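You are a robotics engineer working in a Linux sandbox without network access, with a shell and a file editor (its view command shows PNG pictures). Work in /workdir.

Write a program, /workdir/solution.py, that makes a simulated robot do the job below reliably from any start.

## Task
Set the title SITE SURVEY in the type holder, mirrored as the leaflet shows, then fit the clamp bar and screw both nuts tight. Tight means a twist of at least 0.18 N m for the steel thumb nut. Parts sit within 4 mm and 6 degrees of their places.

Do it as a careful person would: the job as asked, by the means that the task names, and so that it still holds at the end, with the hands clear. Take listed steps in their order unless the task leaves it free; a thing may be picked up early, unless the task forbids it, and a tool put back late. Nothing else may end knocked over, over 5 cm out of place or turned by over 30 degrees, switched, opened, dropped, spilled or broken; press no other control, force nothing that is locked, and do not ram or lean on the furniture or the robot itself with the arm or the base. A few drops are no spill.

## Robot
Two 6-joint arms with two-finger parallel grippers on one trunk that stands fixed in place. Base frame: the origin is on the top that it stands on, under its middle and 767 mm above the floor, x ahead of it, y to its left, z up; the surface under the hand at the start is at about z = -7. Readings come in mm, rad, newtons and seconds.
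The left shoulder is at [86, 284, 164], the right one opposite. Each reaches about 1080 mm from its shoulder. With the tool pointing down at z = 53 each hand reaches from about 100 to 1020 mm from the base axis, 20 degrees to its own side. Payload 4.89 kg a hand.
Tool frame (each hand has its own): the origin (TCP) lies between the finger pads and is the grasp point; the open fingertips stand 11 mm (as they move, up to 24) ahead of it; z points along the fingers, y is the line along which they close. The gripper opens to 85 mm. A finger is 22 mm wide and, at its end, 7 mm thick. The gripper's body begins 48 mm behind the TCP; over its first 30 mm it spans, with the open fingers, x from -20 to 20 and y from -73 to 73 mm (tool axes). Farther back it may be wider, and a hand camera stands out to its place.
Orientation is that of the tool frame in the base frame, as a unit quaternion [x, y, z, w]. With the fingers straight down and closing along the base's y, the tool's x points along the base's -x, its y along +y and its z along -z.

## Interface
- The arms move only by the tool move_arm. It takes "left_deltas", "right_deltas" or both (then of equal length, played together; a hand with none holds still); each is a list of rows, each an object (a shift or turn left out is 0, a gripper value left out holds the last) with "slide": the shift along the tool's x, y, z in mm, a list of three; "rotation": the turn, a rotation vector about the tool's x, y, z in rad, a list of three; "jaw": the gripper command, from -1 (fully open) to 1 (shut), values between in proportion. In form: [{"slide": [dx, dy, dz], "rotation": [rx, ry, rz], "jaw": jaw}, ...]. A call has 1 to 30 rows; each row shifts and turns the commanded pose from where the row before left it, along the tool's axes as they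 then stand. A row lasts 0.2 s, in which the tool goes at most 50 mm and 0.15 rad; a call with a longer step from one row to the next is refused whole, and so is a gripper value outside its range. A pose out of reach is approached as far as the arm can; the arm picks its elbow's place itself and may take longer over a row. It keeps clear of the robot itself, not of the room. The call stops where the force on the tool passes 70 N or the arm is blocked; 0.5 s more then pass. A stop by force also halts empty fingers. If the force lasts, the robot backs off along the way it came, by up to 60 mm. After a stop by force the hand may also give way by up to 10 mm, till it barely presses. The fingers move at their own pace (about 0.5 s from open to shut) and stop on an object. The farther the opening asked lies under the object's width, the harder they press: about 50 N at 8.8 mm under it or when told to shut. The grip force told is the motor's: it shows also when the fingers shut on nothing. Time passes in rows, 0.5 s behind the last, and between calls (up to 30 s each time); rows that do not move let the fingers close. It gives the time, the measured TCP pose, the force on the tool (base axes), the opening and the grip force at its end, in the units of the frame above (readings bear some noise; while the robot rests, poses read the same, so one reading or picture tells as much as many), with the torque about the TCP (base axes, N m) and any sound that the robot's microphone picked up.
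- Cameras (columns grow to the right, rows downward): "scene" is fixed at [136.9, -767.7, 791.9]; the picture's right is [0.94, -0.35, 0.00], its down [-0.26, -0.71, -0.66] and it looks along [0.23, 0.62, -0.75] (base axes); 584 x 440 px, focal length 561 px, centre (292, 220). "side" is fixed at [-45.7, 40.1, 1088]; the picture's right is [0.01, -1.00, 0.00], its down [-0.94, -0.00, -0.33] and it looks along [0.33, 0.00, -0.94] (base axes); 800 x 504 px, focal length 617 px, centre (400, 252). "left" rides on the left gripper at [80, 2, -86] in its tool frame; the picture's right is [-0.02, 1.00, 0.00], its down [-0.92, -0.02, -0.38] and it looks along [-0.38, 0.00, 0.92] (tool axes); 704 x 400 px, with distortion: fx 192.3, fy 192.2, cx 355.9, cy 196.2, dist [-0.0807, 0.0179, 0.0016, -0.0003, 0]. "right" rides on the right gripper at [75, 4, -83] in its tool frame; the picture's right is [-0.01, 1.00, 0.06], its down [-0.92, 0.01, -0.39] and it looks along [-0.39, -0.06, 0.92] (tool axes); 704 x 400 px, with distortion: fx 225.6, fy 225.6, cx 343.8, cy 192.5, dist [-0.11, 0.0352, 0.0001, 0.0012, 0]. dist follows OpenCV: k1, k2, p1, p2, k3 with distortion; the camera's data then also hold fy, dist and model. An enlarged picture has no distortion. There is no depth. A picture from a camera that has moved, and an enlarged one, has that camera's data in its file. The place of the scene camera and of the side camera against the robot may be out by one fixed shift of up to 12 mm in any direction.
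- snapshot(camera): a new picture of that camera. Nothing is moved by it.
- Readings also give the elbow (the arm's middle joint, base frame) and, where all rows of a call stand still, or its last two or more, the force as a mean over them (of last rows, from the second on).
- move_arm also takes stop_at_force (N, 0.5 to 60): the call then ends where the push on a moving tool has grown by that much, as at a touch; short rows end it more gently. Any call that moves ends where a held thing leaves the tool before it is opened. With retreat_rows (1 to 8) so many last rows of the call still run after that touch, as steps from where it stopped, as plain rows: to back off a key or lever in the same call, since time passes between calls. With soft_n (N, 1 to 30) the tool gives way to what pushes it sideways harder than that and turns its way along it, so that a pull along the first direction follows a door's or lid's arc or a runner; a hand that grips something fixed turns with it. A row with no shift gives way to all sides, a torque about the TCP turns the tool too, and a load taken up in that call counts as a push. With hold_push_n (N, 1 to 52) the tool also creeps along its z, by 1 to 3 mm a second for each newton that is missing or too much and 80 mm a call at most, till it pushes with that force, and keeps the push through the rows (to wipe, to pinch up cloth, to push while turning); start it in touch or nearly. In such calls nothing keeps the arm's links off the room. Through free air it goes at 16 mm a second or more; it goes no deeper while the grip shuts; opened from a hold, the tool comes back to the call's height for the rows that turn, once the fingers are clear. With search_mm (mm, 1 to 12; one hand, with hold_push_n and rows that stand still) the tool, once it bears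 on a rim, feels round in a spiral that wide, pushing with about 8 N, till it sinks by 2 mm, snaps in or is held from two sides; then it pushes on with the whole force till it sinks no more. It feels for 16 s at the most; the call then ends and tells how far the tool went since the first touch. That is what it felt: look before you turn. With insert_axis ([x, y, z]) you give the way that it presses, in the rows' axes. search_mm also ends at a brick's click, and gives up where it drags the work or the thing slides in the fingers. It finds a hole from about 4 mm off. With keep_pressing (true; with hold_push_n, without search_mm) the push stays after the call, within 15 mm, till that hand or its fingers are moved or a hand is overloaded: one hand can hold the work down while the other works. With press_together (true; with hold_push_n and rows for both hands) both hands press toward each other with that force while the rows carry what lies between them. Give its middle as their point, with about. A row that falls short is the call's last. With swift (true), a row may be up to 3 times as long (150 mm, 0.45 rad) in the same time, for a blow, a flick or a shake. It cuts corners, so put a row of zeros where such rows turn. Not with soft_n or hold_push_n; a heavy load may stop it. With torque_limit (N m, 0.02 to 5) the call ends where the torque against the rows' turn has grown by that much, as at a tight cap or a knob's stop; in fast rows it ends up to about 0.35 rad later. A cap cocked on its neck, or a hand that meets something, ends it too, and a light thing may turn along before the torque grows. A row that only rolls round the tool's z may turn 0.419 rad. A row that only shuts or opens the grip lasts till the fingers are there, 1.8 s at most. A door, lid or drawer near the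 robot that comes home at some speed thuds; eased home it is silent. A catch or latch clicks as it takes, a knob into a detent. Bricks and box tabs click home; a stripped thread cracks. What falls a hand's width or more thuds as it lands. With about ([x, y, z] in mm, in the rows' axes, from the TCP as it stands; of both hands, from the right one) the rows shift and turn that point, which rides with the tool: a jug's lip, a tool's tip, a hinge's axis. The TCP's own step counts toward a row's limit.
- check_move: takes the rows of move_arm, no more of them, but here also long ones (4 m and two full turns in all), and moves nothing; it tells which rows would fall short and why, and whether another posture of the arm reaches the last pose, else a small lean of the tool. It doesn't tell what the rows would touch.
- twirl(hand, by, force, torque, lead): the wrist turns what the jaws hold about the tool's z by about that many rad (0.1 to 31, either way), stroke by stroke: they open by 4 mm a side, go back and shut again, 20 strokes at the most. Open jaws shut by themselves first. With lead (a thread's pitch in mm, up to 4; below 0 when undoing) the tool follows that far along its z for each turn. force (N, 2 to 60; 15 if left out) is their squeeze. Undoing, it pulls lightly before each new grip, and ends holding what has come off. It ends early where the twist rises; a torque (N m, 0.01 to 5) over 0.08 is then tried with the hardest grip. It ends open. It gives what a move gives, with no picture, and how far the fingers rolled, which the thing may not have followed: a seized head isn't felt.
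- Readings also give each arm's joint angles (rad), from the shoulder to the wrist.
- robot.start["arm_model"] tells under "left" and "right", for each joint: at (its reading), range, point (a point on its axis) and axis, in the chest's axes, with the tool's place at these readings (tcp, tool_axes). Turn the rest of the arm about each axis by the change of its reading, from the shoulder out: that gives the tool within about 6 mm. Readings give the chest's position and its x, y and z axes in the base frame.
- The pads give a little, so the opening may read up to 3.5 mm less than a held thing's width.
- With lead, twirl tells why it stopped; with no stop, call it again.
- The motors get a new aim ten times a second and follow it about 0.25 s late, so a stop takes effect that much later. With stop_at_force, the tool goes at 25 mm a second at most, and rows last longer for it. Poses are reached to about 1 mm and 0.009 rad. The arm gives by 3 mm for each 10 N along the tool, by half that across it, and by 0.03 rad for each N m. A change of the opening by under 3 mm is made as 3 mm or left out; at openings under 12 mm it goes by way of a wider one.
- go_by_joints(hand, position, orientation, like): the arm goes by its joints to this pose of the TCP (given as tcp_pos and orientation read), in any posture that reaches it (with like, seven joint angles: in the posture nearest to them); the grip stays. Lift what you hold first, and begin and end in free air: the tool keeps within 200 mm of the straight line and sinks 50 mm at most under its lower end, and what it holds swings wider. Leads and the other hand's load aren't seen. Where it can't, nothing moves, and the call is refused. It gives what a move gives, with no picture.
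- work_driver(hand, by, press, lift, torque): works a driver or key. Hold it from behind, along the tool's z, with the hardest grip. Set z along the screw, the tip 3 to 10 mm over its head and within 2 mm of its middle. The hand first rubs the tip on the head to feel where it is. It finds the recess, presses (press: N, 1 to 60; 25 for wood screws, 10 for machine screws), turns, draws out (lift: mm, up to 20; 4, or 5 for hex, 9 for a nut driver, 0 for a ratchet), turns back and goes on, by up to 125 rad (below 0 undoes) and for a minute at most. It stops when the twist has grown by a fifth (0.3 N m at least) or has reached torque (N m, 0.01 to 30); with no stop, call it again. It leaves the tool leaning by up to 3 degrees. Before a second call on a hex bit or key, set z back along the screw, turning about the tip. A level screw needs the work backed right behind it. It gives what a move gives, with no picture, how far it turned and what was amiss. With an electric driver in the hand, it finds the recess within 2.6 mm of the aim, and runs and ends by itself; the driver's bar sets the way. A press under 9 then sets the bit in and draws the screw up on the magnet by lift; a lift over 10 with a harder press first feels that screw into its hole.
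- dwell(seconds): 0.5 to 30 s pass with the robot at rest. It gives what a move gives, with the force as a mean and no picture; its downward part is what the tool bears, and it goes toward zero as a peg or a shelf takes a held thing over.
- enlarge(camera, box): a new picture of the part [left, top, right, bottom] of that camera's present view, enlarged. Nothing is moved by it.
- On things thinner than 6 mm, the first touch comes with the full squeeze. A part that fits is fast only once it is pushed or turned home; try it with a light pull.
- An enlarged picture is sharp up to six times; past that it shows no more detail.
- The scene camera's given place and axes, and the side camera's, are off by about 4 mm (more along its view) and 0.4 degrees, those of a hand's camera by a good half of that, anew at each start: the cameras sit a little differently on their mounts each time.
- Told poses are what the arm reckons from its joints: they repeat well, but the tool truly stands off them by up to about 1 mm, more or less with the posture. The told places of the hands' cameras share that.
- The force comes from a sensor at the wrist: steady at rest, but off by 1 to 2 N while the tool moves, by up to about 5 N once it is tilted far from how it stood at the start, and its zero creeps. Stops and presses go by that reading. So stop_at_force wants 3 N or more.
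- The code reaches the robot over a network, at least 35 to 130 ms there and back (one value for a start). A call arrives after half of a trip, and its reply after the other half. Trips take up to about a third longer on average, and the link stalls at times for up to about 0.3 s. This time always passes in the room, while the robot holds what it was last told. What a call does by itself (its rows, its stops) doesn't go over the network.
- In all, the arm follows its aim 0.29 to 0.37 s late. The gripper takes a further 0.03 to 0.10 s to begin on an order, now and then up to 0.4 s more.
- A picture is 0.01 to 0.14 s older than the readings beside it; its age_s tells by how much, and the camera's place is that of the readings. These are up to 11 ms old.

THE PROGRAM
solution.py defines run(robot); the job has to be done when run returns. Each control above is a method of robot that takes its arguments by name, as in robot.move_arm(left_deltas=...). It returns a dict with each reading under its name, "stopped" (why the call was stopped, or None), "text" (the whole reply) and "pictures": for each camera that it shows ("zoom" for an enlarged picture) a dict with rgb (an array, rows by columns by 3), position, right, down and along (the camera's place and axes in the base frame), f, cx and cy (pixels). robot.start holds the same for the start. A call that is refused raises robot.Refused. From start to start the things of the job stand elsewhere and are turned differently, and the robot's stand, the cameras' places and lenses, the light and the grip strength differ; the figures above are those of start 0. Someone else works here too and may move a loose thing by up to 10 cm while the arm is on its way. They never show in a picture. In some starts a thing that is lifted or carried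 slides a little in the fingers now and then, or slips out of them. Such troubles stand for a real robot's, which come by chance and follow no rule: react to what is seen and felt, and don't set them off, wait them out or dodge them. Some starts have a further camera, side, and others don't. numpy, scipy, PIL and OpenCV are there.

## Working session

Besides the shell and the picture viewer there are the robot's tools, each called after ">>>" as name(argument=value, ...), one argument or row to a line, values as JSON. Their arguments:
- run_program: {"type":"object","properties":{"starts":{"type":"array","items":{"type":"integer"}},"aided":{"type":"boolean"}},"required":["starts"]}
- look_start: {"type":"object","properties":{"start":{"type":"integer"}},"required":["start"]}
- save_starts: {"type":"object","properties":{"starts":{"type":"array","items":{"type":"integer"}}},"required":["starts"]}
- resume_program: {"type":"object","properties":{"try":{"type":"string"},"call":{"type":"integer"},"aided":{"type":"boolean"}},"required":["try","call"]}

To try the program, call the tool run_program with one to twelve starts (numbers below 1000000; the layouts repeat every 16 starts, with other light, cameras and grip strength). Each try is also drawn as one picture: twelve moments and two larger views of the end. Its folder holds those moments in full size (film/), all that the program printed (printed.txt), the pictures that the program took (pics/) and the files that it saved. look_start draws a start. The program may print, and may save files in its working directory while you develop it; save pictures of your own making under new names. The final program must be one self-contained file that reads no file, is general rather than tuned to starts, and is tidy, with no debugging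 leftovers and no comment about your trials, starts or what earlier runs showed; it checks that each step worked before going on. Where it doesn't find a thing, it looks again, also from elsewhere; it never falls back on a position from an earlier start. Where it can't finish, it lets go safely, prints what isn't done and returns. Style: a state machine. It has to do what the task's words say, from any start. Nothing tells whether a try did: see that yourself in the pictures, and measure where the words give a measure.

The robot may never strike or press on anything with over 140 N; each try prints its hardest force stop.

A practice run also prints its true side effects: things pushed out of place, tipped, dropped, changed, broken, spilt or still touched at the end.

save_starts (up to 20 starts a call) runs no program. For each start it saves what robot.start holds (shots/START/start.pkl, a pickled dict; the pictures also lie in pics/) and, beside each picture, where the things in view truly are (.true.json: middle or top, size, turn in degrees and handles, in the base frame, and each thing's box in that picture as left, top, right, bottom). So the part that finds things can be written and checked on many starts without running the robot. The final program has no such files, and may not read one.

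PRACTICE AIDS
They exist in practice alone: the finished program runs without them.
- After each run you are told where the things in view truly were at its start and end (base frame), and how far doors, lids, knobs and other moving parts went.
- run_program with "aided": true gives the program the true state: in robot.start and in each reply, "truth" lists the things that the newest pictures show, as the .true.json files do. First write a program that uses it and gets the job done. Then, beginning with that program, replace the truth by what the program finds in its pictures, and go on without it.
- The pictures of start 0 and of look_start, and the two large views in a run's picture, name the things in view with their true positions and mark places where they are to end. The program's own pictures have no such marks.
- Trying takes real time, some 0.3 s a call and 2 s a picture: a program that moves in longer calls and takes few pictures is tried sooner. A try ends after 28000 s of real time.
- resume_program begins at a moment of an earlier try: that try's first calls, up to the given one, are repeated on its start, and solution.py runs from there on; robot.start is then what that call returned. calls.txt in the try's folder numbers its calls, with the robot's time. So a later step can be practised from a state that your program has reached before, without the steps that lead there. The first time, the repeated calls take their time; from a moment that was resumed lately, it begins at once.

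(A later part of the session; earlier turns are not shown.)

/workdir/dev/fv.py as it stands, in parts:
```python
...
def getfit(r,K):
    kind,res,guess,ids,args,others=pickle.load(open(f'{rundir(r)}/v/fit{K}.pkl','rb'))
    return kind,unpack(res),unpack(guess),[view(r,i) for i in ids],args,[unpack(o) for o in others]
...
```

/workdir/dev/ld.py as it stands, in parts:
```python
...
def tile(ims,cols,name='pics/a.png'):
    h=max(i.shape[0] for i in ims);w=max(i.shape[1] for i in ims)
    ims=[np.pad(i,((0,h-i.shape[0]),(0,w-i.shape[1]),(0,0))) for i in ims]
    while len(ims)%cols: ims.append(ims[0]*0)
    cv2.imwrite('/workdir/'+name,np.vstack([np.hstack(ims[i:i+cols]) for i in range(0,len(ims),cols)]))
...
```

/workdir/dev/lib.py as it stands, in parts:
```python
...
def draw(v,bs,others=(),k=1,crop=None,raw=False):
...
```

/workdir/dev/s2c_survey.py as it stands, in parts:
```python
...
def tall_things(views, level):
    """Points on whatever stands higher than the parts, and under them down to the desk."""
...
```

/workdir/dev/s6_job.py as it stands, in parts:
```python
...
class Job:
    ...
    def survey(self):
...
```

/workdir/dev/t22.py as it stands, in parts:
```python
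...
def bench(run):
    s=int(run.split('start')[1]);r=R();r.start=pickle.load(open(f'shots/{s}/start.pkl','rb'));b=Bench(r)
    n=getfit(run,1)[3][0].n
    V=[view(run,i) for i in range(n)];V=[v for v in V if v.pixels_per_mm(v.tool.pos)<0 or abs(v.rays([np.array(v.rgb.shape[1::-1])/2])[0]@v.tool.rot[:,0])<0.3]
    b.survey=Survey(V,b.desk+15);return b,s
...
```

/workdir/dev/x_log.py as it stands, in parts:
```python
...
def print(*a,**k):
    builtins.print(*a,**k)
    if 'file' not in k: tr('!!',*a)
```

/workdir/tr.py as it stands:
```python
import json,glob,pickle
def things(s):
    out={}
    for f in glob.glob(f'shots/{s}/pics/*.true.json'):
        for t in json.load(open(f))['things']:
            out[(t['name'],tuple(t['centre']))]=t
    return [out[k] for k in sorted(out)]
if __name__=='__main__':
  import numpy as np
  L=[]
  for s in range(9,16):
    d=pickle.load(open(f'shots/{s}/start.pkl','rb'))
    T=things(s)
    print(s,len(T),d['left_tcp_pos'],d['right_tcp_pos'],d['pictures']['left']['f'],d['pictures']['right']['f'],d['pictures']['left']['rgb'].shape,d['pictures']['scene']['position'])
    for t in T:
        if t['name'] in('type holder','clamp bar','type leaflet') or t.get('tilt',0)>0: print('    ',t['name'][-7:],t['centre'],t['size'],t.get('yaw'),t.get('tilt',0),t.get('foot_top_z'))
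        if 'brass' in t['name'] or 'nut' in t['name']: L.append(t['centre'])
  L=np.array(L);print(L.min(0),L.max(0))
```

View /workdir/pics/a.png

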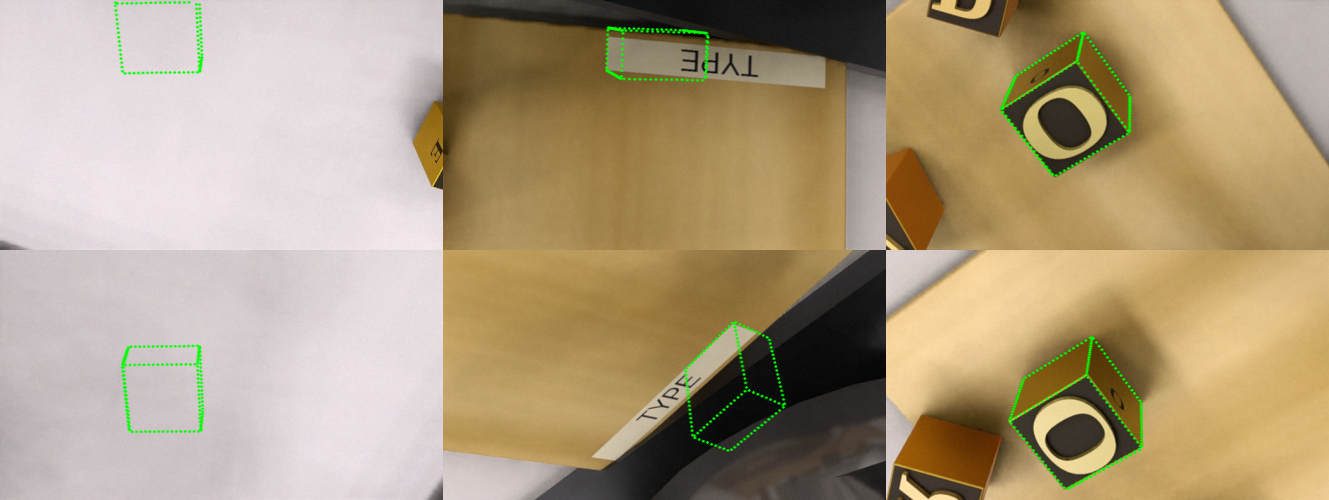

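```bash
cd /workdir/dev; K=$(awk '$1>890 && $1<1000' ../runs/019_start25/trace.txt | grep -E "track .*'E'" | sed -E 's/.*#([0-9]+).*/\1/' | head -3 | tr '\n' ' '); python3 - $K <<'EOF'
from fv import *
tile([draw(v,[res],o,k=260/v.rgb.shape[0]) for K in sys.argv[1:] for k,res,g,V,a,o in [getfit('019_start25',K)] for v in V],3)
EOF
cat > t25.py <<'EOF'
from t22 import *
for run in sys.argv[1:]:
    b,s=bench(run);P=tall_things(b.survey.views,b.survey.level);T={}
    for v in b.survey.views:
        for t in v.l['truth'] or []:
            if 'foot_top_z' in t and t['foot_top_z'][1]>50 and t['foot_top_z'][0]<60 and 100<t['centre'][0]<760 and abs(t['centre'][1])<680 and 'leaflet' not in t['name']: T[t['name']]=t
    print(s,[(n,*map(int,t['centre'][:2]),int(t['foot_top_z'][1]),'seen %d'%P[np.linalg.norm(P[:,:2]-t['centre'][:2],axis=1)<60,2].max(initial=0)) for n,t in T.items()])
EOF
(timeout 550 python3 t25.py 019_start{0,1,4,5,7,11,12} > /tmp/a.txt 2>&1 &  timeout 550 python3 t25.py 017_start{2,6,8,9,13,15,26} > /tmp/b.txt 2>&1; wait); cat /tmp/a.txt /tmp/b.txt | cut -c1-250
```

```text
0 []
1 []
4 []
5 []
7 []
11 []
12 []
2 []
6 []
8 []
9 []
13 []
15 []
26 []
```

View /workdir/pics/a.png

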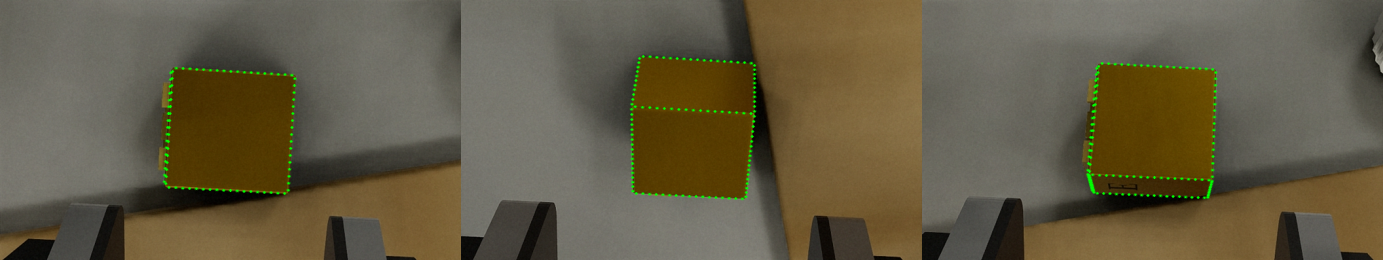

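```bash
cd /workdir/dev; wc -l s*.py; cat s5_bench.py
```

```text
  229 s0_head.py
  132 s1_parts.py
  229 s2_vision.py
  131 s2b_pieces.py
  184 s2c_survey.py
  197 s3_arm.py
  163 s4_plan.py
  397 s5_bench.py
  386 s6_job.py
   31 sv.py
 2079 total


# ---------------------------------------------------------------- what is on the desk, and getting about on it

SCALES = np.arange(0.88, 1.13, 0.015)
SURE_FIT = {"holder": 0.45, "bar": 0.5, "nut": 0.6}


def sure_of(body, views):
    """Whether a fitted body really is what the views show."""
    if body.name in WIDTHS:
        return body.score > 0.65 and likeness(body, views) > -0.03
    return body.score > SURE_FIT[body.name]


class Bench:
    """What the robot knows about the desk. One arm works at a time while the other is parked.

    seated counts the seats that are filled and loose lists the parts that lie about. blanks are
    places that were inspected in vain, and failed_poses those of the tool that led to a setback.
    """

    def __init__(self, robot):
        readings = dict(robot.start)
        self.arms = [Arm(robot, name, readings) for name in ("left", "right")]
        for arm, other in itertools.permutations(self.arms):
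            arm.neighbour = other.links(other.park)
        self.desk = -7.0
        self.scale = None
        self.fixed = stand_points(self.arms)
        self.survey = None
        self.holder = None
        self.seated = 0
        self.loose = []
        self.blanks = []
        self.failed_poses = []

    def seat(self, index):
        """The part that belongs in this seat, as it would sit there."""
        name, place = SEATS[index]
        return Body(name, shape_of(name), Pose(self.holder.pose.rot, self.holder.world(place)), self.scale)

    def seated_parts(self):
        return [self.seat(index) for index in range(self.seated)]

    def things(self):
        return self.loose + ([self.holder, *self.seated_parts()] if self.holder else [])

    def things_near(self, point, radius):
        return [thing for thing in self.things() if thing.distance(point)[0] < radius]

    def missing(self):
        """How many of each part are still needed and not found."""
        return Counter(name for name, _ in SEATS[self.seated:]) - Counter(part.name for part in self.loose)

    def obstacles(self, things=None):
        things = self.things() if things is None else things
        return Obstacles(np.vstack([self.fixed, *(thing.points for thing in things)]), self.desk)

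    def distrust(self, pose):
        """The cost of trying a pose that is like one that failed."""
        return sum(8 * np.exp(-degrees_between(pose.rot, failed.rot) / 30 - np.linalg.norm(pose.pos - failed.pos) / 30)
                   for failed in self.failed_poses)

    # -------------------------------- moving

    def use(self, arm):
        if arm is not self.arm:
            self.travel(self.arm.park, OPEN)
            self.arm = arm
        return arm

    def routes(self, start, goal):
        """Lists of poses on the way, from the most direct to the most roundabout."""
        arm = self.arm

        def aside(pose, height, radius):
            outward = across(pose.pos - arm.base, Z)
            rise = max(0.0, self.desk + height - pose.pos[2])
            pos = pose.pos + rise * Z + unit(outward) * max(0.0, radius - np.linalg.norm(outward))
            return arm.posed(pos, pose.rot[:, 2], arm.roll(pose))

        yield []
        for height in (0, 100, 130, 180):
            middle = np.array([360, 150 * arm.side, self.desk + max(height, 80)])
            hub = [arm.posed(middle, -Z, arm.roll(pose)) for pose in (start, goal)]
            for radius, stops in ((0, []), (290, []), (350, []), (0, hub), (290, hub)):
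                yield [aside(start, height, 0), aside(start, height, radius), *stops,
                       aside(goal, height, radius), aside(goal, height, 0)]

    def travel(self, goal, opening=None, load=None):
        """Takes the working arm to the goal by a way that is clear and that it can follow."""
        arm, obstacles, start = self.arm, self.obstacles(), self.arm.pose

        def room(pose):
            return obstacles.room_to_pass(arm, pose, opening or arm.gap, load)

        enough, tight = min(14, room(start) - 1, room(goal) - 1), []
        for route in self.routes(start, goal):
            path = arm.path([*route, goal])
            if all(arm.reaches(pose, -3) for pose in path[1:]):
                least = min(map(room, path))
                if least < enough:
                    tight.append((least, path))
                elif arm.can_follow(path):
                    return arm.follow(path, opening)
        for least, path in sorted(tight, key=lambda pair: -pair[0]):
            if least > min(2, enough - 3) and arm.can_follow(path):
                return arm.follow(path, opening)
        self.failed_poses.append(goal)
        raise Setback(f"the {arm.name} arm has no clear way")

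    # -------------------------------- looking

    def scan(self, shift):
        """Maps the desk from a row of stations high above it, set off by shift (mm)."""
        views = []
        for arm in sorted(self.arms, key=lambda arm: arm is not self.arm):
            self.use(arm)
            rot = upright(-90 * arm.side, 12)
            for y in arm.side * (np.arange(510, -60, -90) + shift):
                self.travel(Pose(rot, np.array([380 - abs(shift), y, 330]) - rot @ arm.mount.pos), OPEN)
                arm.calibrate()
                for span in ((90, 400), (400, 790)):
                    views.append(arm.picture([(x, y + side, 0) for x in span for side in (-95, 95)], 0))
        self.survey = Survey(views, self.desk + 15)
        self.fixed = np.vstack([stand_points(self.arms), tall_things(views, self.survey.level)])
        self.survey.rule_out(self.fixed, 12)

    def look(self, point, radius, earlier):
        """A close view of the point, from another direction than the earlier views."""
        obstacles, options = self.obstacles(), []
        for arm, lean, height in itertools.product(self.arms, (0, 18, 34), (65, 115)):
            axis = turn(np.cross(Z, point - arm.base), lean) @ -Z
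            for roll in range(-150, 151, 30):
                pose = arm.posed(point - height * axis, axis, roll)
                sight = pose(arm.mount.pos) - point
                novelty = min([38, *(degrees_between(sight, view.eye - point) for view in earlier)])
                effort = degrees_between(arm.pose.rot, pose.rot) / 90 + lean / 8 + height / 12
                options.append((effort - novelty / 4 + self.arm_cost(arm, point), (arm, pose)))

        def surcharge(option):
            arm, pose = option
            if not arm.reaches(pose, 4):
                return np.inf
            return crowding(obstacles.room(arm, pose, OPEN) - 6) + self.distrust(pose)

        choice = cheapest(options, surcharge)
        if choice is None:
            raise Setback("no hand gets to look there")
        arm = self.use(choice[0])
        self.travel(choice[1], OPEN)
        return arm.picture(point, radius)

    def arm_cost(self, arm, point):
        beyond = -arm.side * point[1]
        return np.inf if beyond > 230 else max(0.0, beyond - 60) / 40 + 3.0 * (arm is not self.arm)

    def inspect_piece(self, guess):
        """Looks at the place from more and more sides till it is clear what piece lies there, if any."""
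        place = guess.middle
        views, others = [self.look(place, 32, [])], self.things_near(place, 40)
        while len(views) < 4:
            views.append(self.look(place, 30, views))
            piece = identify(views, place, self.scale, others)
            marks, yellow = likeness(piece, views), yellowness(piece)
            if marks < 0.2 and (piece.score < 0.38 + 0.05 * len(views) or yellow < 0.08):
                return None
            if piece.score > 0.62 and marks > 0.2 or piece.name == " " and piece.score > 0.85 and len(views) > 2:
                break
            place = (place + piece.middle) / 2
        if piece.corners[:, 2].min() < self.desk - 5 or any(other.distance(piece.middle)[0] < 2 for other in others):
            return None
        clear = piece.score > 0.76 and yellow > 0.6 if piece.name == " " else piece.score > 0.62 and marks > 0.035
        return piece if clear else replace(piece, name="unknown")

    def inspect_nut(self, guess):
        views, others = [], self.things_near(guess.middle, 40)
        for _ in range(2):
            views.append(self.look(guess.middle, 30, views))
        nut = locate(guess, views, (10, 10, 10), (4, 4, 0), others)
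        if nut.score < 0.6:
            nut = best_of([nut, locate(guess, views, (10, 10, 10), (30, 30, 0), others)])
        nut = rated(levelled(nut), views, others)
        return nut if sure_of(nut, views) else None

    def views_along(self, body):
        """Close views of both ends of the holder or the bar, or as near to them as a hand gets."""
        views = []
        for end in sorted((-1, 1), key=lambda end: -self.arm.side * body.world(end * X)[1]):
            point = body.world(body.shape.middle + 88 * end * X)
            if min(np.linalg.norm(across(point - arm.base, Z)) for arm in self.arms) < 150:
                point = body.middle
            for index in range(2):
                views.append(self.look(point, 55, views[len(views) - index:]))
        return views

    def inspect_bar(self, guess):
        views, others = self.views_along(guess), self.things_near(guess.middle, 140)
        bar = locate(guess, views, (8, 10, 12), (35, 5, 2.5), others)
        bars = [rated(bar, views, others) for bar in (bar, locate(bar, views, (50, 2, 4), (3, 1, 1), others))]
        bar = best_of(bars)
        return replace(bar, views=()) if bar.score > 0.63 else None

    def inspect_holder(self, guess):
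        """Finds the holder near the guess; the first look also settles its size and the height of the desk."""
        self.holder = guess
        views, others = self.views_along(guess), self.seated_parts()
        if self.scale is None:
            sizes = [search(replace(guess, scale=scale).turned(turn(Z, yaw)), views, 2.0, (10, 10, 14), (0, 0, 2.5))
                     for scale in SCALES for yaw in (0, 180)]
            holder = best_of([locate(sized, views, (3, 3, 3), (0, 0, 1), growth=0.015) for sized in ranked(sizes)[:5]])
        else:
            holder = locate(guess, views, (8, 8, 0), (0, 0, 4), others)
        self.holder = holder if sure_of(rated(holder, views, others), views) else None
        if self.holder:
            self.desk, self.scale = holder.pose.pos[2], holder.scale

    def inspect(self, guess):
        """Replaces a lead, or what is known of a loose part, by what its place shows now."""
        self.loose = [other for other in self.loose if other is not guess]
        part = {"bar": self.inspect_bar, "nut": self.inspect_nut}.get(guess.name, self.inspect_piece)(guess)
        if part:
            self.loose.append(part)
            self.note(part)
        else:
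            self.blanks.append(guess)

    def pictures_of(self, part, margin=0):
        """Views of the part from where the hand is."""
        if part.name == "bar":
            return [self.arm.picture(part.world([[0, 0, 10], [125 * end, 0, 4]]), 16 + margin / 2) for end in (-1, 1)]
        return [self.arm.picture(part.middle, 24 + margin)]

    def track_holder(self, views, *loads):
        """Follows the holder, which is light enough to slide a little, and the end of the row in it."""
        count, parts = min(self.seated, len(TITLE)), self.seated_parts()
        seen = track(replace(self.holder, shape=holder_with_row(count)), views,
                     (2, 2, 0, 0, 0, 0.7), (6, 6, 0), (0, 0, 4), [*parts[count:], *loads])
        if not sure_of(seen, views):
            raise Setback("the holder is not where it was")
        self.holder = self.holder.at(seen.pose)
        if count == len(TITLE):
            self.holder = refit(self.holder, views, (2.5, 0.6, 0, 0, 0, 0.3), [*parts, *loads])

    def leads(self, name, shape, scales, yaws, count):
        """The places where the survey shows something like this shape."""
        found, leads = [], []
        for scale in scales:
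            for guess in self.survey.matches(Body(name, shape, Pose(pos=(self.desk + 3) * Z), scale), yaws, count):
                found.append(search(guess, self.survey.views_of(guess.points), 1.5, (6, 6, 12), (0, 0, 1.5)))
        for body in ranked(found):
            if all(np.hypot(*(body.middle - lead.middle)[:2]) > 15 for lead in leads):
                leads.append(body)
        return leads

    def likeliest(self, leads, count):
        """The best of the leads; those that are far out or were followed in vain before count less."""

        def merit(lead):
            vain = sum(blank.name == lead.name and np.hypot(*(blank.middle - lead.middle)[:2]) < 15
                       for blank in self.blanks)
            return lead.score * 0.7 ** (vain + (not within_work(lead.middle)))

        return sorted(leads, key=merit, reverse=True)[:count]

    def find_holder(self):
        scales = [self.scale] if self.scale else SCALES[::2]
        for lead in self.likeliest(self.leads("holder", HOLDER, scales, range(0, 360, 3), 4), 2):
            self.inspect_holder(lead.at(lead.pose.shifted((self.desk - lead.pose.pos[2]) * Z)))
            if self.holder:
                return
            self.blanks.append(lead)

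    def find_parts(self):
        """Follows the survey's leads to the bar, the nuts and the type pieces that are still missing."""
        scales = [self.scale]
        self.loose = [part for part in self.loose if part.name != "unknown"]
        for thing in self.things():
            self.note(thing)
        if "bar" in self.missing():
            self.follow_up(self.likeliest(self.leads("bar", BAR, scales, range(0, 180, 2), 6), 2), {"bar"})
        if "nut" in self.missing():
            self.follow_up(self.likeliest(self.leads("nut", NUT, scales, [0], 24), 6), {"nut"})
        if set(TITLE) & set(self.missing()):
            spots = [spot for spot in self.survey.brass_spots(0.27) if within_work(spot.middle)]
            self.follow_up(sorted(spots, key=lambda spot: -self.arm.side * spot.middle[1]))
            self.follow_up(self.likeliest(self.survey.brass_spots(0.12), 8), set(TITLE))

    def follow_up(self, leads, wanted=None):
        """Inspects the leads, all of them or till nothing of what is wanted is missing."""
        for lead in leads:
            if wanted and not wanted & set(self.missing()):
                return
            try:
                if lead.name != "unknown" or self.survey.has_brass(lead.middle):
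                    self.inspect(lead)
            except Setback as setback:
                print(f"A place could not be inspected: {setback}.")

    def note(self, thing):
        """Keeps a thing that is known from turning up as a lead."""
        if thing is not self.holder:
            self.survey.rule_out(np.vstack([thing.points, (thing.points + thing.middle) / 2]), 6)

    # -------------------------------- choosing

    def seat_cost(self, arm, tool):
        """The cost of working at the holder with the tool at this pose."""
        if not all(arm.reaches(pose, 4) for pose in (tool, tool.backed(HOVER))):
            return np.inf
        return crowding(self.obstacles([]).room(arm, tool, 35))

    def strokes(self, arm, pos):
        """The roomiest way to turn a nut with the tool at pos: its cost, where a stroke starts and its degrees."""
        costs = {yaw: self.seat_cost(arm, Pose(upright(yaw), pos)) for yaw in range(0, 360, 10)}
        options = [(max(costs[(yaw - by) % 360] for by in range(-20, stroke + 30, 10)) + extra
                    + abs(arm.roll(Pose(upright(yaw), pos)) - arm.roll(arm.pose)) / 400, upright(yaw), stroke)
                   for yaw in costs for stroke, extra in ((130, 0), (90, 2), (50, 5))]
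        return min(options, key=lambda option: option[0])

    def grasps(self, part):
        """The ways to take the part toward the next seat, each with a cost."""
        seat, options = self.seat(self.seated), []
        holds, width = seating_holds(part)
        pairs = list(itertools.product(self.arms, holds))
        costs = [self.strokes(arm, seat.pose(hold.pos))[0] if part.name == "nut"
                 else self.seat_cost(arm, seat.pose @ hold) for arm, hold in pairs]
        for (arm, hold), cost in zip(pairs, costs):
            if cost < np.inf and degrees_between(part.up, Z) < 45:
                options += [(cost - min(costs), Grasp(arm, alike, hold, width, width)) for alike in variants(part)]
        for arm, (rest, steps) in itertools.product(self.arms, rests_of(part)):
            options += [(5 * steps + cost, Grasp(arm, part, hold, width, width, rest))
                        for hold, width, cost in shifting_holds(arm, part, rest)]
        return [(cost + extra, replace(grasp, opening=grasp.width + play))
                for cost, grasp in options for play, extra in ((14, 0.0), (6, 1.0))]

    def grasp_cost(self, grasp, obstacles):
        """The cost of getting the hand to the grasp."""
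        arm, tool, hover = grasp.arm, grasp.tool, grasp.tool.backed(HOVER)
        if not (arm.reaches(tool, 4) and arm.reaches(hover, 4)):
            return np.inf
        if arm.bodies(tool, grasp.opening)[0].corners[:, 2].min() < self.desk:
            return np.inf
        stages = (hover, grasp.opening), (tool, grasp.opening), (tool, grasp.width)
        room = min(obstacles.room(arm, pose, gap) for pose, gap in stages)
        return crowding(room) + self.distrust(tool) + self.distrust(hover)

    def plan_grasp(self, part):
        obstacles = self.obstacles([thing for thing in self.things() if thing is not part])
        options = [(cost + self.arm_cost(grasp.arm, part.middle) / 2, grasp) for cost, grasp in self.grasps(part)]
        grasp = cheapest(options, lambda grasp: self.grasp_cost(grasp, obstacles) + 6 * roughness(grasp))
        if grasp is None:
            raise Setback(f"no hand gets at the {words_for(part.name)}")
        return grasp

    def plan_rest(self, load, rest):
        """The tool's pose that puts the load on a clear patch of the desk, with the axis rest up.

        The patch and the turn are such that the next grasp there takes the part a step further.
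        """
        arm, obstacles, options = self.arm, self.obstacles(), []
        lying = load.at(Pose(swing(rest, Z)))
        lying = lying.at(lying.pose.shifted(-np.r_[lying.middle[:2], lying.corners[:, 2].min()]))
        onward = [grasp for cost, grasp in self.grasps(lying) if grasp.opening > grasp.width + 10
                  and (cost < 2 if rest[2] > 0.7 else grasp.rest[2] > 0.7)]
        spots = at_height(grid(20, 140, 400) + (360, 0), self.desk)
        spots = spots[(np.linalg.norm(across(spots - arm.base, Z), axis=1) > 295) & (arm.side * spots[:, 1] > -120)]
        for yaw in range(0, 360, 30):
            turned = lying.at(Pose(turn(Z, yaw)) @ lying.pose)
            outline = spots[:, None] + turned.points[::7]
            tool = turned.pose @ load.pose.inverse()
            apart = obstacles.tree.query(outline)[0].min(1)
            effort = np.linalg.norm(spots - arm.pose.pos, axis=1) + degrees_between(tool.rot, arm.pose.rot)
            costs = 12 * self.survey.untidiness(outline).max(1) + 40 * np.exp(-apart / 14) + effort / 200
            options += [(cost, tool.shifted(spot)) for cost, spot in zip(costs, spots)]

        def leads_on(grasp, place):
            grasp = replace(grasp, part=grasp.part.at(place @ grasp.part.pose))
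            return (self.arm_cost(grasp.arm, place.pos) < 5 and grasp.arm.reaches(grasp.tool, 14)
                    and self.grasp_cost(grasp, obstacles) < 1)

        def surcharge(tool):
            poses = tool, tool.shifted(HOVER * Z), tool.backed(HOVER)
            if not all(arm.reaches(pose, 10) for pose in poses):
                return np.inf
            cost = crowding(min(obstacles.room(arm, pose, arm.gap + 14) for pose in poses) - 6)
            place = tool @ load.pose @ lying.pose.inverse()
            if cost < np.inf and onward and not any(leads_on(grasp, place) for grasp in onward):
                cost += 4
            return cost + self.distrust(poses[1]) + (abs(arm.roll(tool) - arm.roll(arm.pose)) > 190)

        tool = cheapest(options, surcharge)
        if tool is None:
            raise Setback("there is no clear patch to put a part on")
        return tool
```

```bash
cd /workdir/dev; cat s4_plan.py; cat s2c_survey.py
```

```text
# ---------------------------------------------------------------- room to move, and ways to hold a part

HOVER = 45.0
ROOMY = 25.0
LOW_THINGS = 18.0
MOST_LEAN = 57.0


def stand_points(arms):
    """Points on the robot's own stand: the feet and plates of the arms, and the pole between them."""
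    points = [at_height(circle(0, 0, 62 if z < 130 else 35), z) for z in range(0, 400, 12)]
    for arm in arms:
        points += [at_height(circle(*arm.base[:2], 76), z) for z in range(0, 110, 12)]
        points.append(at_height(grid(12, 96, 96) + arm.base[:2], 2))
    return np.vstack(points)


class Obstacles:
    """Points that a hand has to stay clear of, above a desk."""

    def __init__(self, points, desk):
        self.points, self.tree, self.desk = points, cKDTree(points), desk

    def room(self, arm, pose, gap, load=None):
        """The least distance from the wrist, the hand and its load (tool frame) to an obstacle."""
        wrist, shoulder = np.split(arm.joints(pose.pos, pose.rot[:, 2]), [3])
        rooms = [self.tree.query(wrist)[0].min() - JOINT_RADIUS, wrist[:, 2].min() - self.desk - JOINT_RADIUS,
                 cdist(wrist, arm.neighbour).min() - LINK_RADIUS - JOINT_RADIUS]
        for body in arm.bodies(pose, gap, load):
            half = np.ptp(body.shape.corners, axis=0) / 2 + ROOMY
            near = self.points[np.all(np.abs(body.local(self.points) - body.shape.middle) < half, 1)]
            rooms += [body.distance(near).min(initial=ROOMY), body.distance(shoulder)[0] - LINK_RADIUS,
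                      body.distance(arm.neighbour).min() - JOINT_RADIUS]
        return min(rooms)

    def room_to_pass(self, arm, pose, gap, load):
        """The room for a hand on its way, which also has to clear the boards and what else lies flat."""
        lowest = min(body.corners[:, 2].min() for body in arm.bodies(pose, gap, load))
        return min(lowest - self.desk - LOW_THINGS, self.room(arm, pose, gap, load))


def crowding(room):
    """The cost of working with so little room."""
    return 10 * np.exp(-room / 4) if room > -1 else np.inf


def cheapest(options, surcharge):
    """Of the (cost, option) pairs, the option that costs least with its surcharge, or None."""
    best, least = None, np.inf
    for cost, option in sorted(options, key=lambda pair: pair[0]):
        if cost >= least - 0.1:
            break
        cost += surcharge(option)
        if cost < least:
            best, least = option, cost
    return best


@dataclass
class Grasp:
    """A way to take a part. hold is the tool's pose in the part's frame.

    rest is None if the part can go to its seat like this. Otherwise it is put down on the way,
    with the axis rest pointing up, and taken anew.
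    """

    arm: Arm
    part: Body
    hold: Pose
    width: float
    opening: float
    rest: np.ndarray = None

    @property
    def tool(self):
        return self.part.pose @ self.hold


def variants(part):
    """The part in each of the frames that its symmetry makes alike."""
    count = {"nut": 24, "bar": 2, "I": 2, " ": 2}.get(part.name, 1)
    return [part.turned(turn(Z, 360 * i / count)) for i in range(count)]


def seating_holds(part):
    """The holds with which the fingers clear the holder and what is on it, and the width between them.

    A piece is held with the pads' edges just short of the side that meets its neighbour.
    """
    scale = part.scale
    if part.name == "nut":
        width, yaws, tip = 2 * NUT_RADIUS, (0,), (0, 0, 4.2)
    elif part.name == "bar":
        width, yaws, tip = 2 * KNOB_RADIUS, (-90, 90), (0, -2, BAR_THICKNESS * scale + 2)
    else:
        width, yaws, tip = DEPTH, (0, 180), (WIDTHS[part.name] * scale / 2 - 12.4, 0, (FENCE_TOP - FLOOR) * scale + 2.3)
    width *= scale
    return [Pose(upright(yaw), tip).backed(tip_ahead(width)) for yaw in yaws], width


def handle_of(part):
    """The middle of what the fingers may take, the points that they must stay above, and the ways to close."""
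    if part.name in WIDTHS:
        closings = [(s * axis, size) for axis, size in zip((X, Y, Z), piece_size(part.name)) for s in (-1, 1)]
        return part.shape.middle, part.shape.corners, closings
    axes = at_height(circle(0, 0, 1, 24), 0)
    if part.name == "nut":
        return NUT.middle, NUT.corners, [(axis, 2 * NUT_RADIUS) for axis in axes]
    collar = at_height(circle(0, 0, 1), BAR_THICKNESS)
    return Z * (BAR_THICKNESS + KNOB_TOP) / 2, collar, [(axis, 2 * KNOB_RADIUS) for axis in axes]


def shifting_holds(arm, part, rest):
    """The holds by which the part can be lifted as it lies and put down with the axis rest up.

    Each comes with the width between the fingers and a cost. The bar is steadiest between
    fingers that close along it.
    """
    middle, ground, closings = handle_of(part)
    ups = np.array([part.up, rest])
    for closing, width in closings:
        if np.abs(ups @ closing).max() > 0.55:
            continue
        width *= part.scale
        down = unit(across(-ups.sum(0), closing))
        for lean, (clearance, cost) in itertools.product(range(-52, 53, 4), ((9.2, 0.0), (1.3, 1.0))):
            rot = turn(closing, lean) @ np.c_[np.cross(closing, down), closing, down]
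            if max(degrees_between(-rot[:, 2], up) for up in ups) > MOST_LEAN:
                continue
            hold, raised = Pose(rot, middle * part.scale).backed(tip_ahead(width) - 3), 0.0
            for up in ups:
                hand, camera = arm.bodies(hold, width + 4)
                bulk = np.vstack([hand.corners[hand.shape.corners[:, 2] < -30], camera.corners])
                floor = part.scale * (ground @ up).min()
                lift = max(0.0, floor + clearance - (hand.corners @ up).min(), floor + 10 - (bulk @ up).min())
                hold, raised = hold.shifted(lift * unit(across(up, closing))), raised + lift
            if raised < 6:
                yield hold, width, cost + abs(lean) / 30 + raised / 3 + 1.5 * abs(closing[1]) * (part.name == "bar")


def rests_of(part):
    """The axes that may point up after putting the part down, each with the steps that it leaves to do."""
    if part.name in WIDTHS and part.up[2] < 0.7:
        return [(Z, 1)] + [(axis, 2) for axis in (X, -X, Y, -Y)]
    return [(Z, 1)]


def roughness(grasp):
    """From 0 to 1, how clearly edges show on the ground where the fingertips come down close to it."""
    part, half = grasp.part, grasp.opening / 2
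    ground = part.corners[:, 2].min()
    tips = grid(1.0, PAD_HALF_WIDTH + 2, half + PAD_THICKNESS + 5)
    tips = grasp.tool(at_height(tips[np.abs(tips[:, 1]) > grasp.width / 2 + 1], tip_ahead(grasp.opening)))
    tips = at_height(tips[tips[:, 2] < ground + 9, :2], ground)
    found = [0.0]
    for view in part.views:
        shown = view.shows(tips) & ~part.hides(tips, view.eye, 2.0)
        if shown.sum() > 20:
            energy = sample(view.reduced(part.middle, 2.0).structure, view.project(tips[None, shown]))[0] @ (1, 0, 1)
            found.append(np.sort(energy / (energy + 1.5))[-20:].mean())
    return max(found)

# ---------------------------------------------------------------- the survey from above

SHEET_WIDTH = 400
CELL = 2.0
CELLS = np.dstack(np.meshgrid(np.arange(0, 800, CELL), np.arange(-720, 720, CELL), indexing="ij"))


def cell_of(points):
    """The column and row of the maps at which the points lie."""
    return ((points[..., :2] - CELLS[0, 0]) / CELL)[..., ::-1]


def within_work(point):
    """Whether the point is on the middle of the desk, where the parts are laid out."""
    return point[0] < 575 and abs(point[1]) < 495


def blur(image, mm):
    return cv2.GaussianBlur(image, (0, 0), mm / CELL)


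def small_blobs(image):
    """By how much each pixel stands out in a patch that is short in every direction."""
    ground = np.full_like(image, -np.inf)
    for end in np.round(circle(0, 0, 17, 16)[:8]).astype(int):
        line = cv2.line(np.zeros((35, 35), np.uint8), (17 - end).tolist(), (17 + end).tolist(), 1)
        ground = np.maximum(ground, cv2.morphologyEx(image, cv2.MORPH_OPEN, line | line[::-1, ::-1]))
    return image - ground


def peaks(image, count, apart):
    """The cells with the highest values, so many mm apart."""
    image, found = image.copy(), []
    for _ in range(count):
        found.append(np.unravel_index(image.argmax(), image.shape))
        cv2.circle(image, [int(i) for i in found[-1][::-1]], int(apart / CELL), -1e9, -1)
    return found


class Survey:
    """Maps of the desk, made from views from high above it.

    brass tells where a small thing is yellower and darker than its surroundings; edges holds
    their strength and twice their heading as a complex number.
    """

    def __init__(self, views, level):
        self.views, self.level = views, level
        self.weight, self.brass, self.clutter = np.zeros((3, *CELLS.shape[:2]))
        self.edges = np.zeros(CELLS.shape[:2], complex)
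        self.open = np.uint8((CELLS[..., 0] < 660) & (np.abs(CELLS[..., 1]) < 600))
        for view in views:
            self.add(view)
        for layer in (self.brass, self.clutter, self.edges):
            layer /= self.weight + 0.05

    def add(self, view):
        rows, columns = view.rgb.shape[:2]
        corners = view.on_level([(0, 0), (columns, 0), (0, rows), (columns, rows)], self.level)
        corners = np.maximum((corners[:, :2] - CELLS[0, 0]) / CELL, 0).astype(int)
        window = tuple(map(slice, corners.min(0), corners.max(0)))
        shape = CELLS[window].shape[:2]
        points = at_height(CELLS[window].reshape(-1, 2), self.level)
        shown = view.shows(points).reshape(shape)
        points = points.reshape(*shape, 3)
        view = view.reduced(points.mean((0, 1)), 1.5 / CELL)
        colour = np.log(sample(view.rgb, view.project(points)).astype(np.float32) + 12)
        inside = cv2.distanceTransform(np.pad(shown, 1).astype(np.uint8), cv2.DIST_L2, 3)[1:-1, 1:-1]
        weight = np.clip((inside - 2) / 8, 0, 1) * np.exp(-((points[..., 1] - view.eye[1]) / 110) ** 2)

        yellow = small_blobs(colour[..., :2].mean(2) - colour[..., 2])
        dark = small_blobs(-colour[..., 2])
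        slope = cv2.Sobel(colour, -1, 0, 1, scale=0.25) + 1j * cv2.Sobel(colour, -1, 1, 0, scale=0.25)
        energy = (np.abs(slope) ** 2).sum(2)
        self.weight[window] += weight
        self.brass[window] += weight * np.clip(1.5 * (yellow + dark) - 0.5, 0, 1)
        self.clutter[window] += weight * energy / (energy + 0.1)
        self.edges[window] -= weight * (slope ** 2).sum(2) / (energy + 0.03)

    def rule_out(self, points, radius):
        """Takes the desk within the radius of the points out of all further searches."""
        for cell in np.unique(np.round(cell_of(points)).astype(int), axis=0):
            cv2.circle(self.open, cell.tolist(), int(radius / CELL), 0, -1)

    def views_of(self, points):
        """The views that look down on the points most steeply."""
        views = [view for view in self.views if view.shows(points).mean() > 0.25]
        return sorted(views, key=lambda view: abs(view.eye[1] - points[:, 1].mean()))[:4]

    def brass_spots(self, least):
        """Stand-ins for type pieces at their likely places, the likeliest first."""
        strength, shape = blur(self.brass * self.open, 6), piece_shape(" ")
        return [Body("unknown", shape, Pose(pos=np.r_[CELLS[cell], self.level] - shape.middle), score=strength[cell])
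                for cell in peaks(strength, 24, 22) if strength[cell] > least]

    def has_brass(self, spot):
        """Whether the spot is still worth a look."""
        return sample(blur(self.brass * self.open, 6), cell_of(spot[None, None]))[0, 0] > 0.11

    def matches(self, body, yaws, count):
        """The body at the level poses where its outline from above matches the edges best."""
        shape, seen = body.shape, body.shape.seen_from(np.array([1.0, 1.0, 1e4]))
        spectrum = np.fft.fft2(blur(self.edges.real, 1.5) + 1j * blur(self.edges.imag, 1.5))
        best, best_yaw = np.zeros((2, *spectrum.shape))
        for yaw in yaws:
            points, tangents = (v[seen] @ turn(Z, yaw).T[:, :2] for v in (shape.points, shape.tangents))
            pattern = np.zeros_like(spectrum)
            pattern[tuple(np.round(points * body.scale / CELL).astype(int).T)] = (tangents @ (1, 1j)) ** 2
            score = np.fft.ifft2(spectrum * np.fft.fft2(pattern).conj()).real / np.abs(pattern).sum()
            best_yaw[score > best], best = yaw, np.maximum(best, score)
        return [body.at(Pose(turn(Z, best_yaw[cell]), np.r_[CELLS[cell], body.pose.pos[2]]))
                for cell in peaks(best * self.open, count, 18)]

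    @cached_property
    def clutter_near(self):
        unseen = np.float32(self.weight < 0.2)
        return cv2.dilate(blur(np.float32(self.clutter), 3) + unseen, np.ones((21, 21)))

    def untidiness(self, points):
        """From 0 to 1, how much there is on the desk around each of a two-dimensional array of points."""
        return sample(self.clutter_near, cell_of(points))


def stereo_points(first, second, level):
    """The corners in the first view, placed in space by finding them again in the second."""
    grey, other = (view.smooth.sum(2) for view in (first, second))
    corners = cv2.goodFeaturesToTrack(grey, 400, 0.003, 5)
    if corners is None:
        return np.zeros((0, 3))
    depths = (first.eye[2] - level + 25) / np.linspace(1, 2.4, 220)
    rays = first.rays(corners[:, 0])
    points = first.eye - (rays / rays[:, 2:])[:, None] * depths[:, None]
    pixels = second.project(points).astype(np.float32)
    patches = [np.array([sample(image, at + offset) for offset in np.float32(grid(1.5, 4.5, 4.5))])
               for image, at in ((grey, corners), (other, pixels))]
    a, b = (patch - patch.mean(0) for patch in patches)
    likeness = (a * b).mean(0) / np.sqrt((a.var(0) + 0.1) * (b.var(0) + 0.1))
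    best = likeness.argmax(1)
    rival = np.where(np.abs(np.arange(len(depths)) - best[:, None]) > 6, likeness, 0).max(1)
    lowest_shown = second.shows(points[:, 0])
    sure = lowest_shown & (likeness.max(1) > np.maximum(0.8, rival + 0.08))
    return points[sure, best[sure]]


def dense(points, radius, count):
    """The points that have so many others near them."""
    return points[cKDTree(points).query_ball_point(points, radius, return_length=True) > count]


def upright_sheet(points, level):
    """A grid of points over a standing sheet, if many of the points lie on one."""
    best = np.zeros(len(points), bool)
    for a, b, c in np.random.default_rng(0).choice(points, (300, 3)):
        normal = unit(np.cross(b - a, c - a))
        on_it = np.abs((points - a) @ normal) < 4
        if 0.1 < abs(normal[2]) < 0.75 and on_it.sum() > best.sum():
            best = on_it
    if best.sum() < 30:
        return points[:0]
    middle = points[best].mean(0)
    normal = np.linalg.svd(points[best] - middle, full_matrices=False)[2][2]
    along = unit(np.cross(normal, Z))
    along *= np.sign(along[0])
    up = np.cross(along, normal)
    spread = (points[best] - middle) @ along
    far_end = max(spread.max(), spread.min() + SHEET_WIDTH)
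    return np.array([middle + along * a + up * (z - middle[2]) / up[2]
                     for a in np.arange(spread.min() - 18, far_end + 24, 12)
                     for z in np.arange(level - 15, level + 300, 12)])


def tall_things(views, level):
    """Points on whatever stands higher than the parts, and under them down to the desk."""
    points = np.vstack([stereo_points(a, b, level) for a, b in zip(views, views[2:])
                        if np.linalg.norm(a.eye - b.eye) < 120])
    points = dense(points[points[:, 2] > level + 38], 30, 5)
    if not len(points):
        return points
    sheet = upright_sheet(points, level)
    if len(sheet):
        points = points[cKDTree(sheet).query(points)[0] > 12]
    columns = [(x, y, z) for x, y, top in points for z in np.arange(level, top + 30, 12)]
    return np.vstack([sheet, np.unique(np.round(np.reshape(columns, (-1, 3)) / 10), axis=0) * 10])
```

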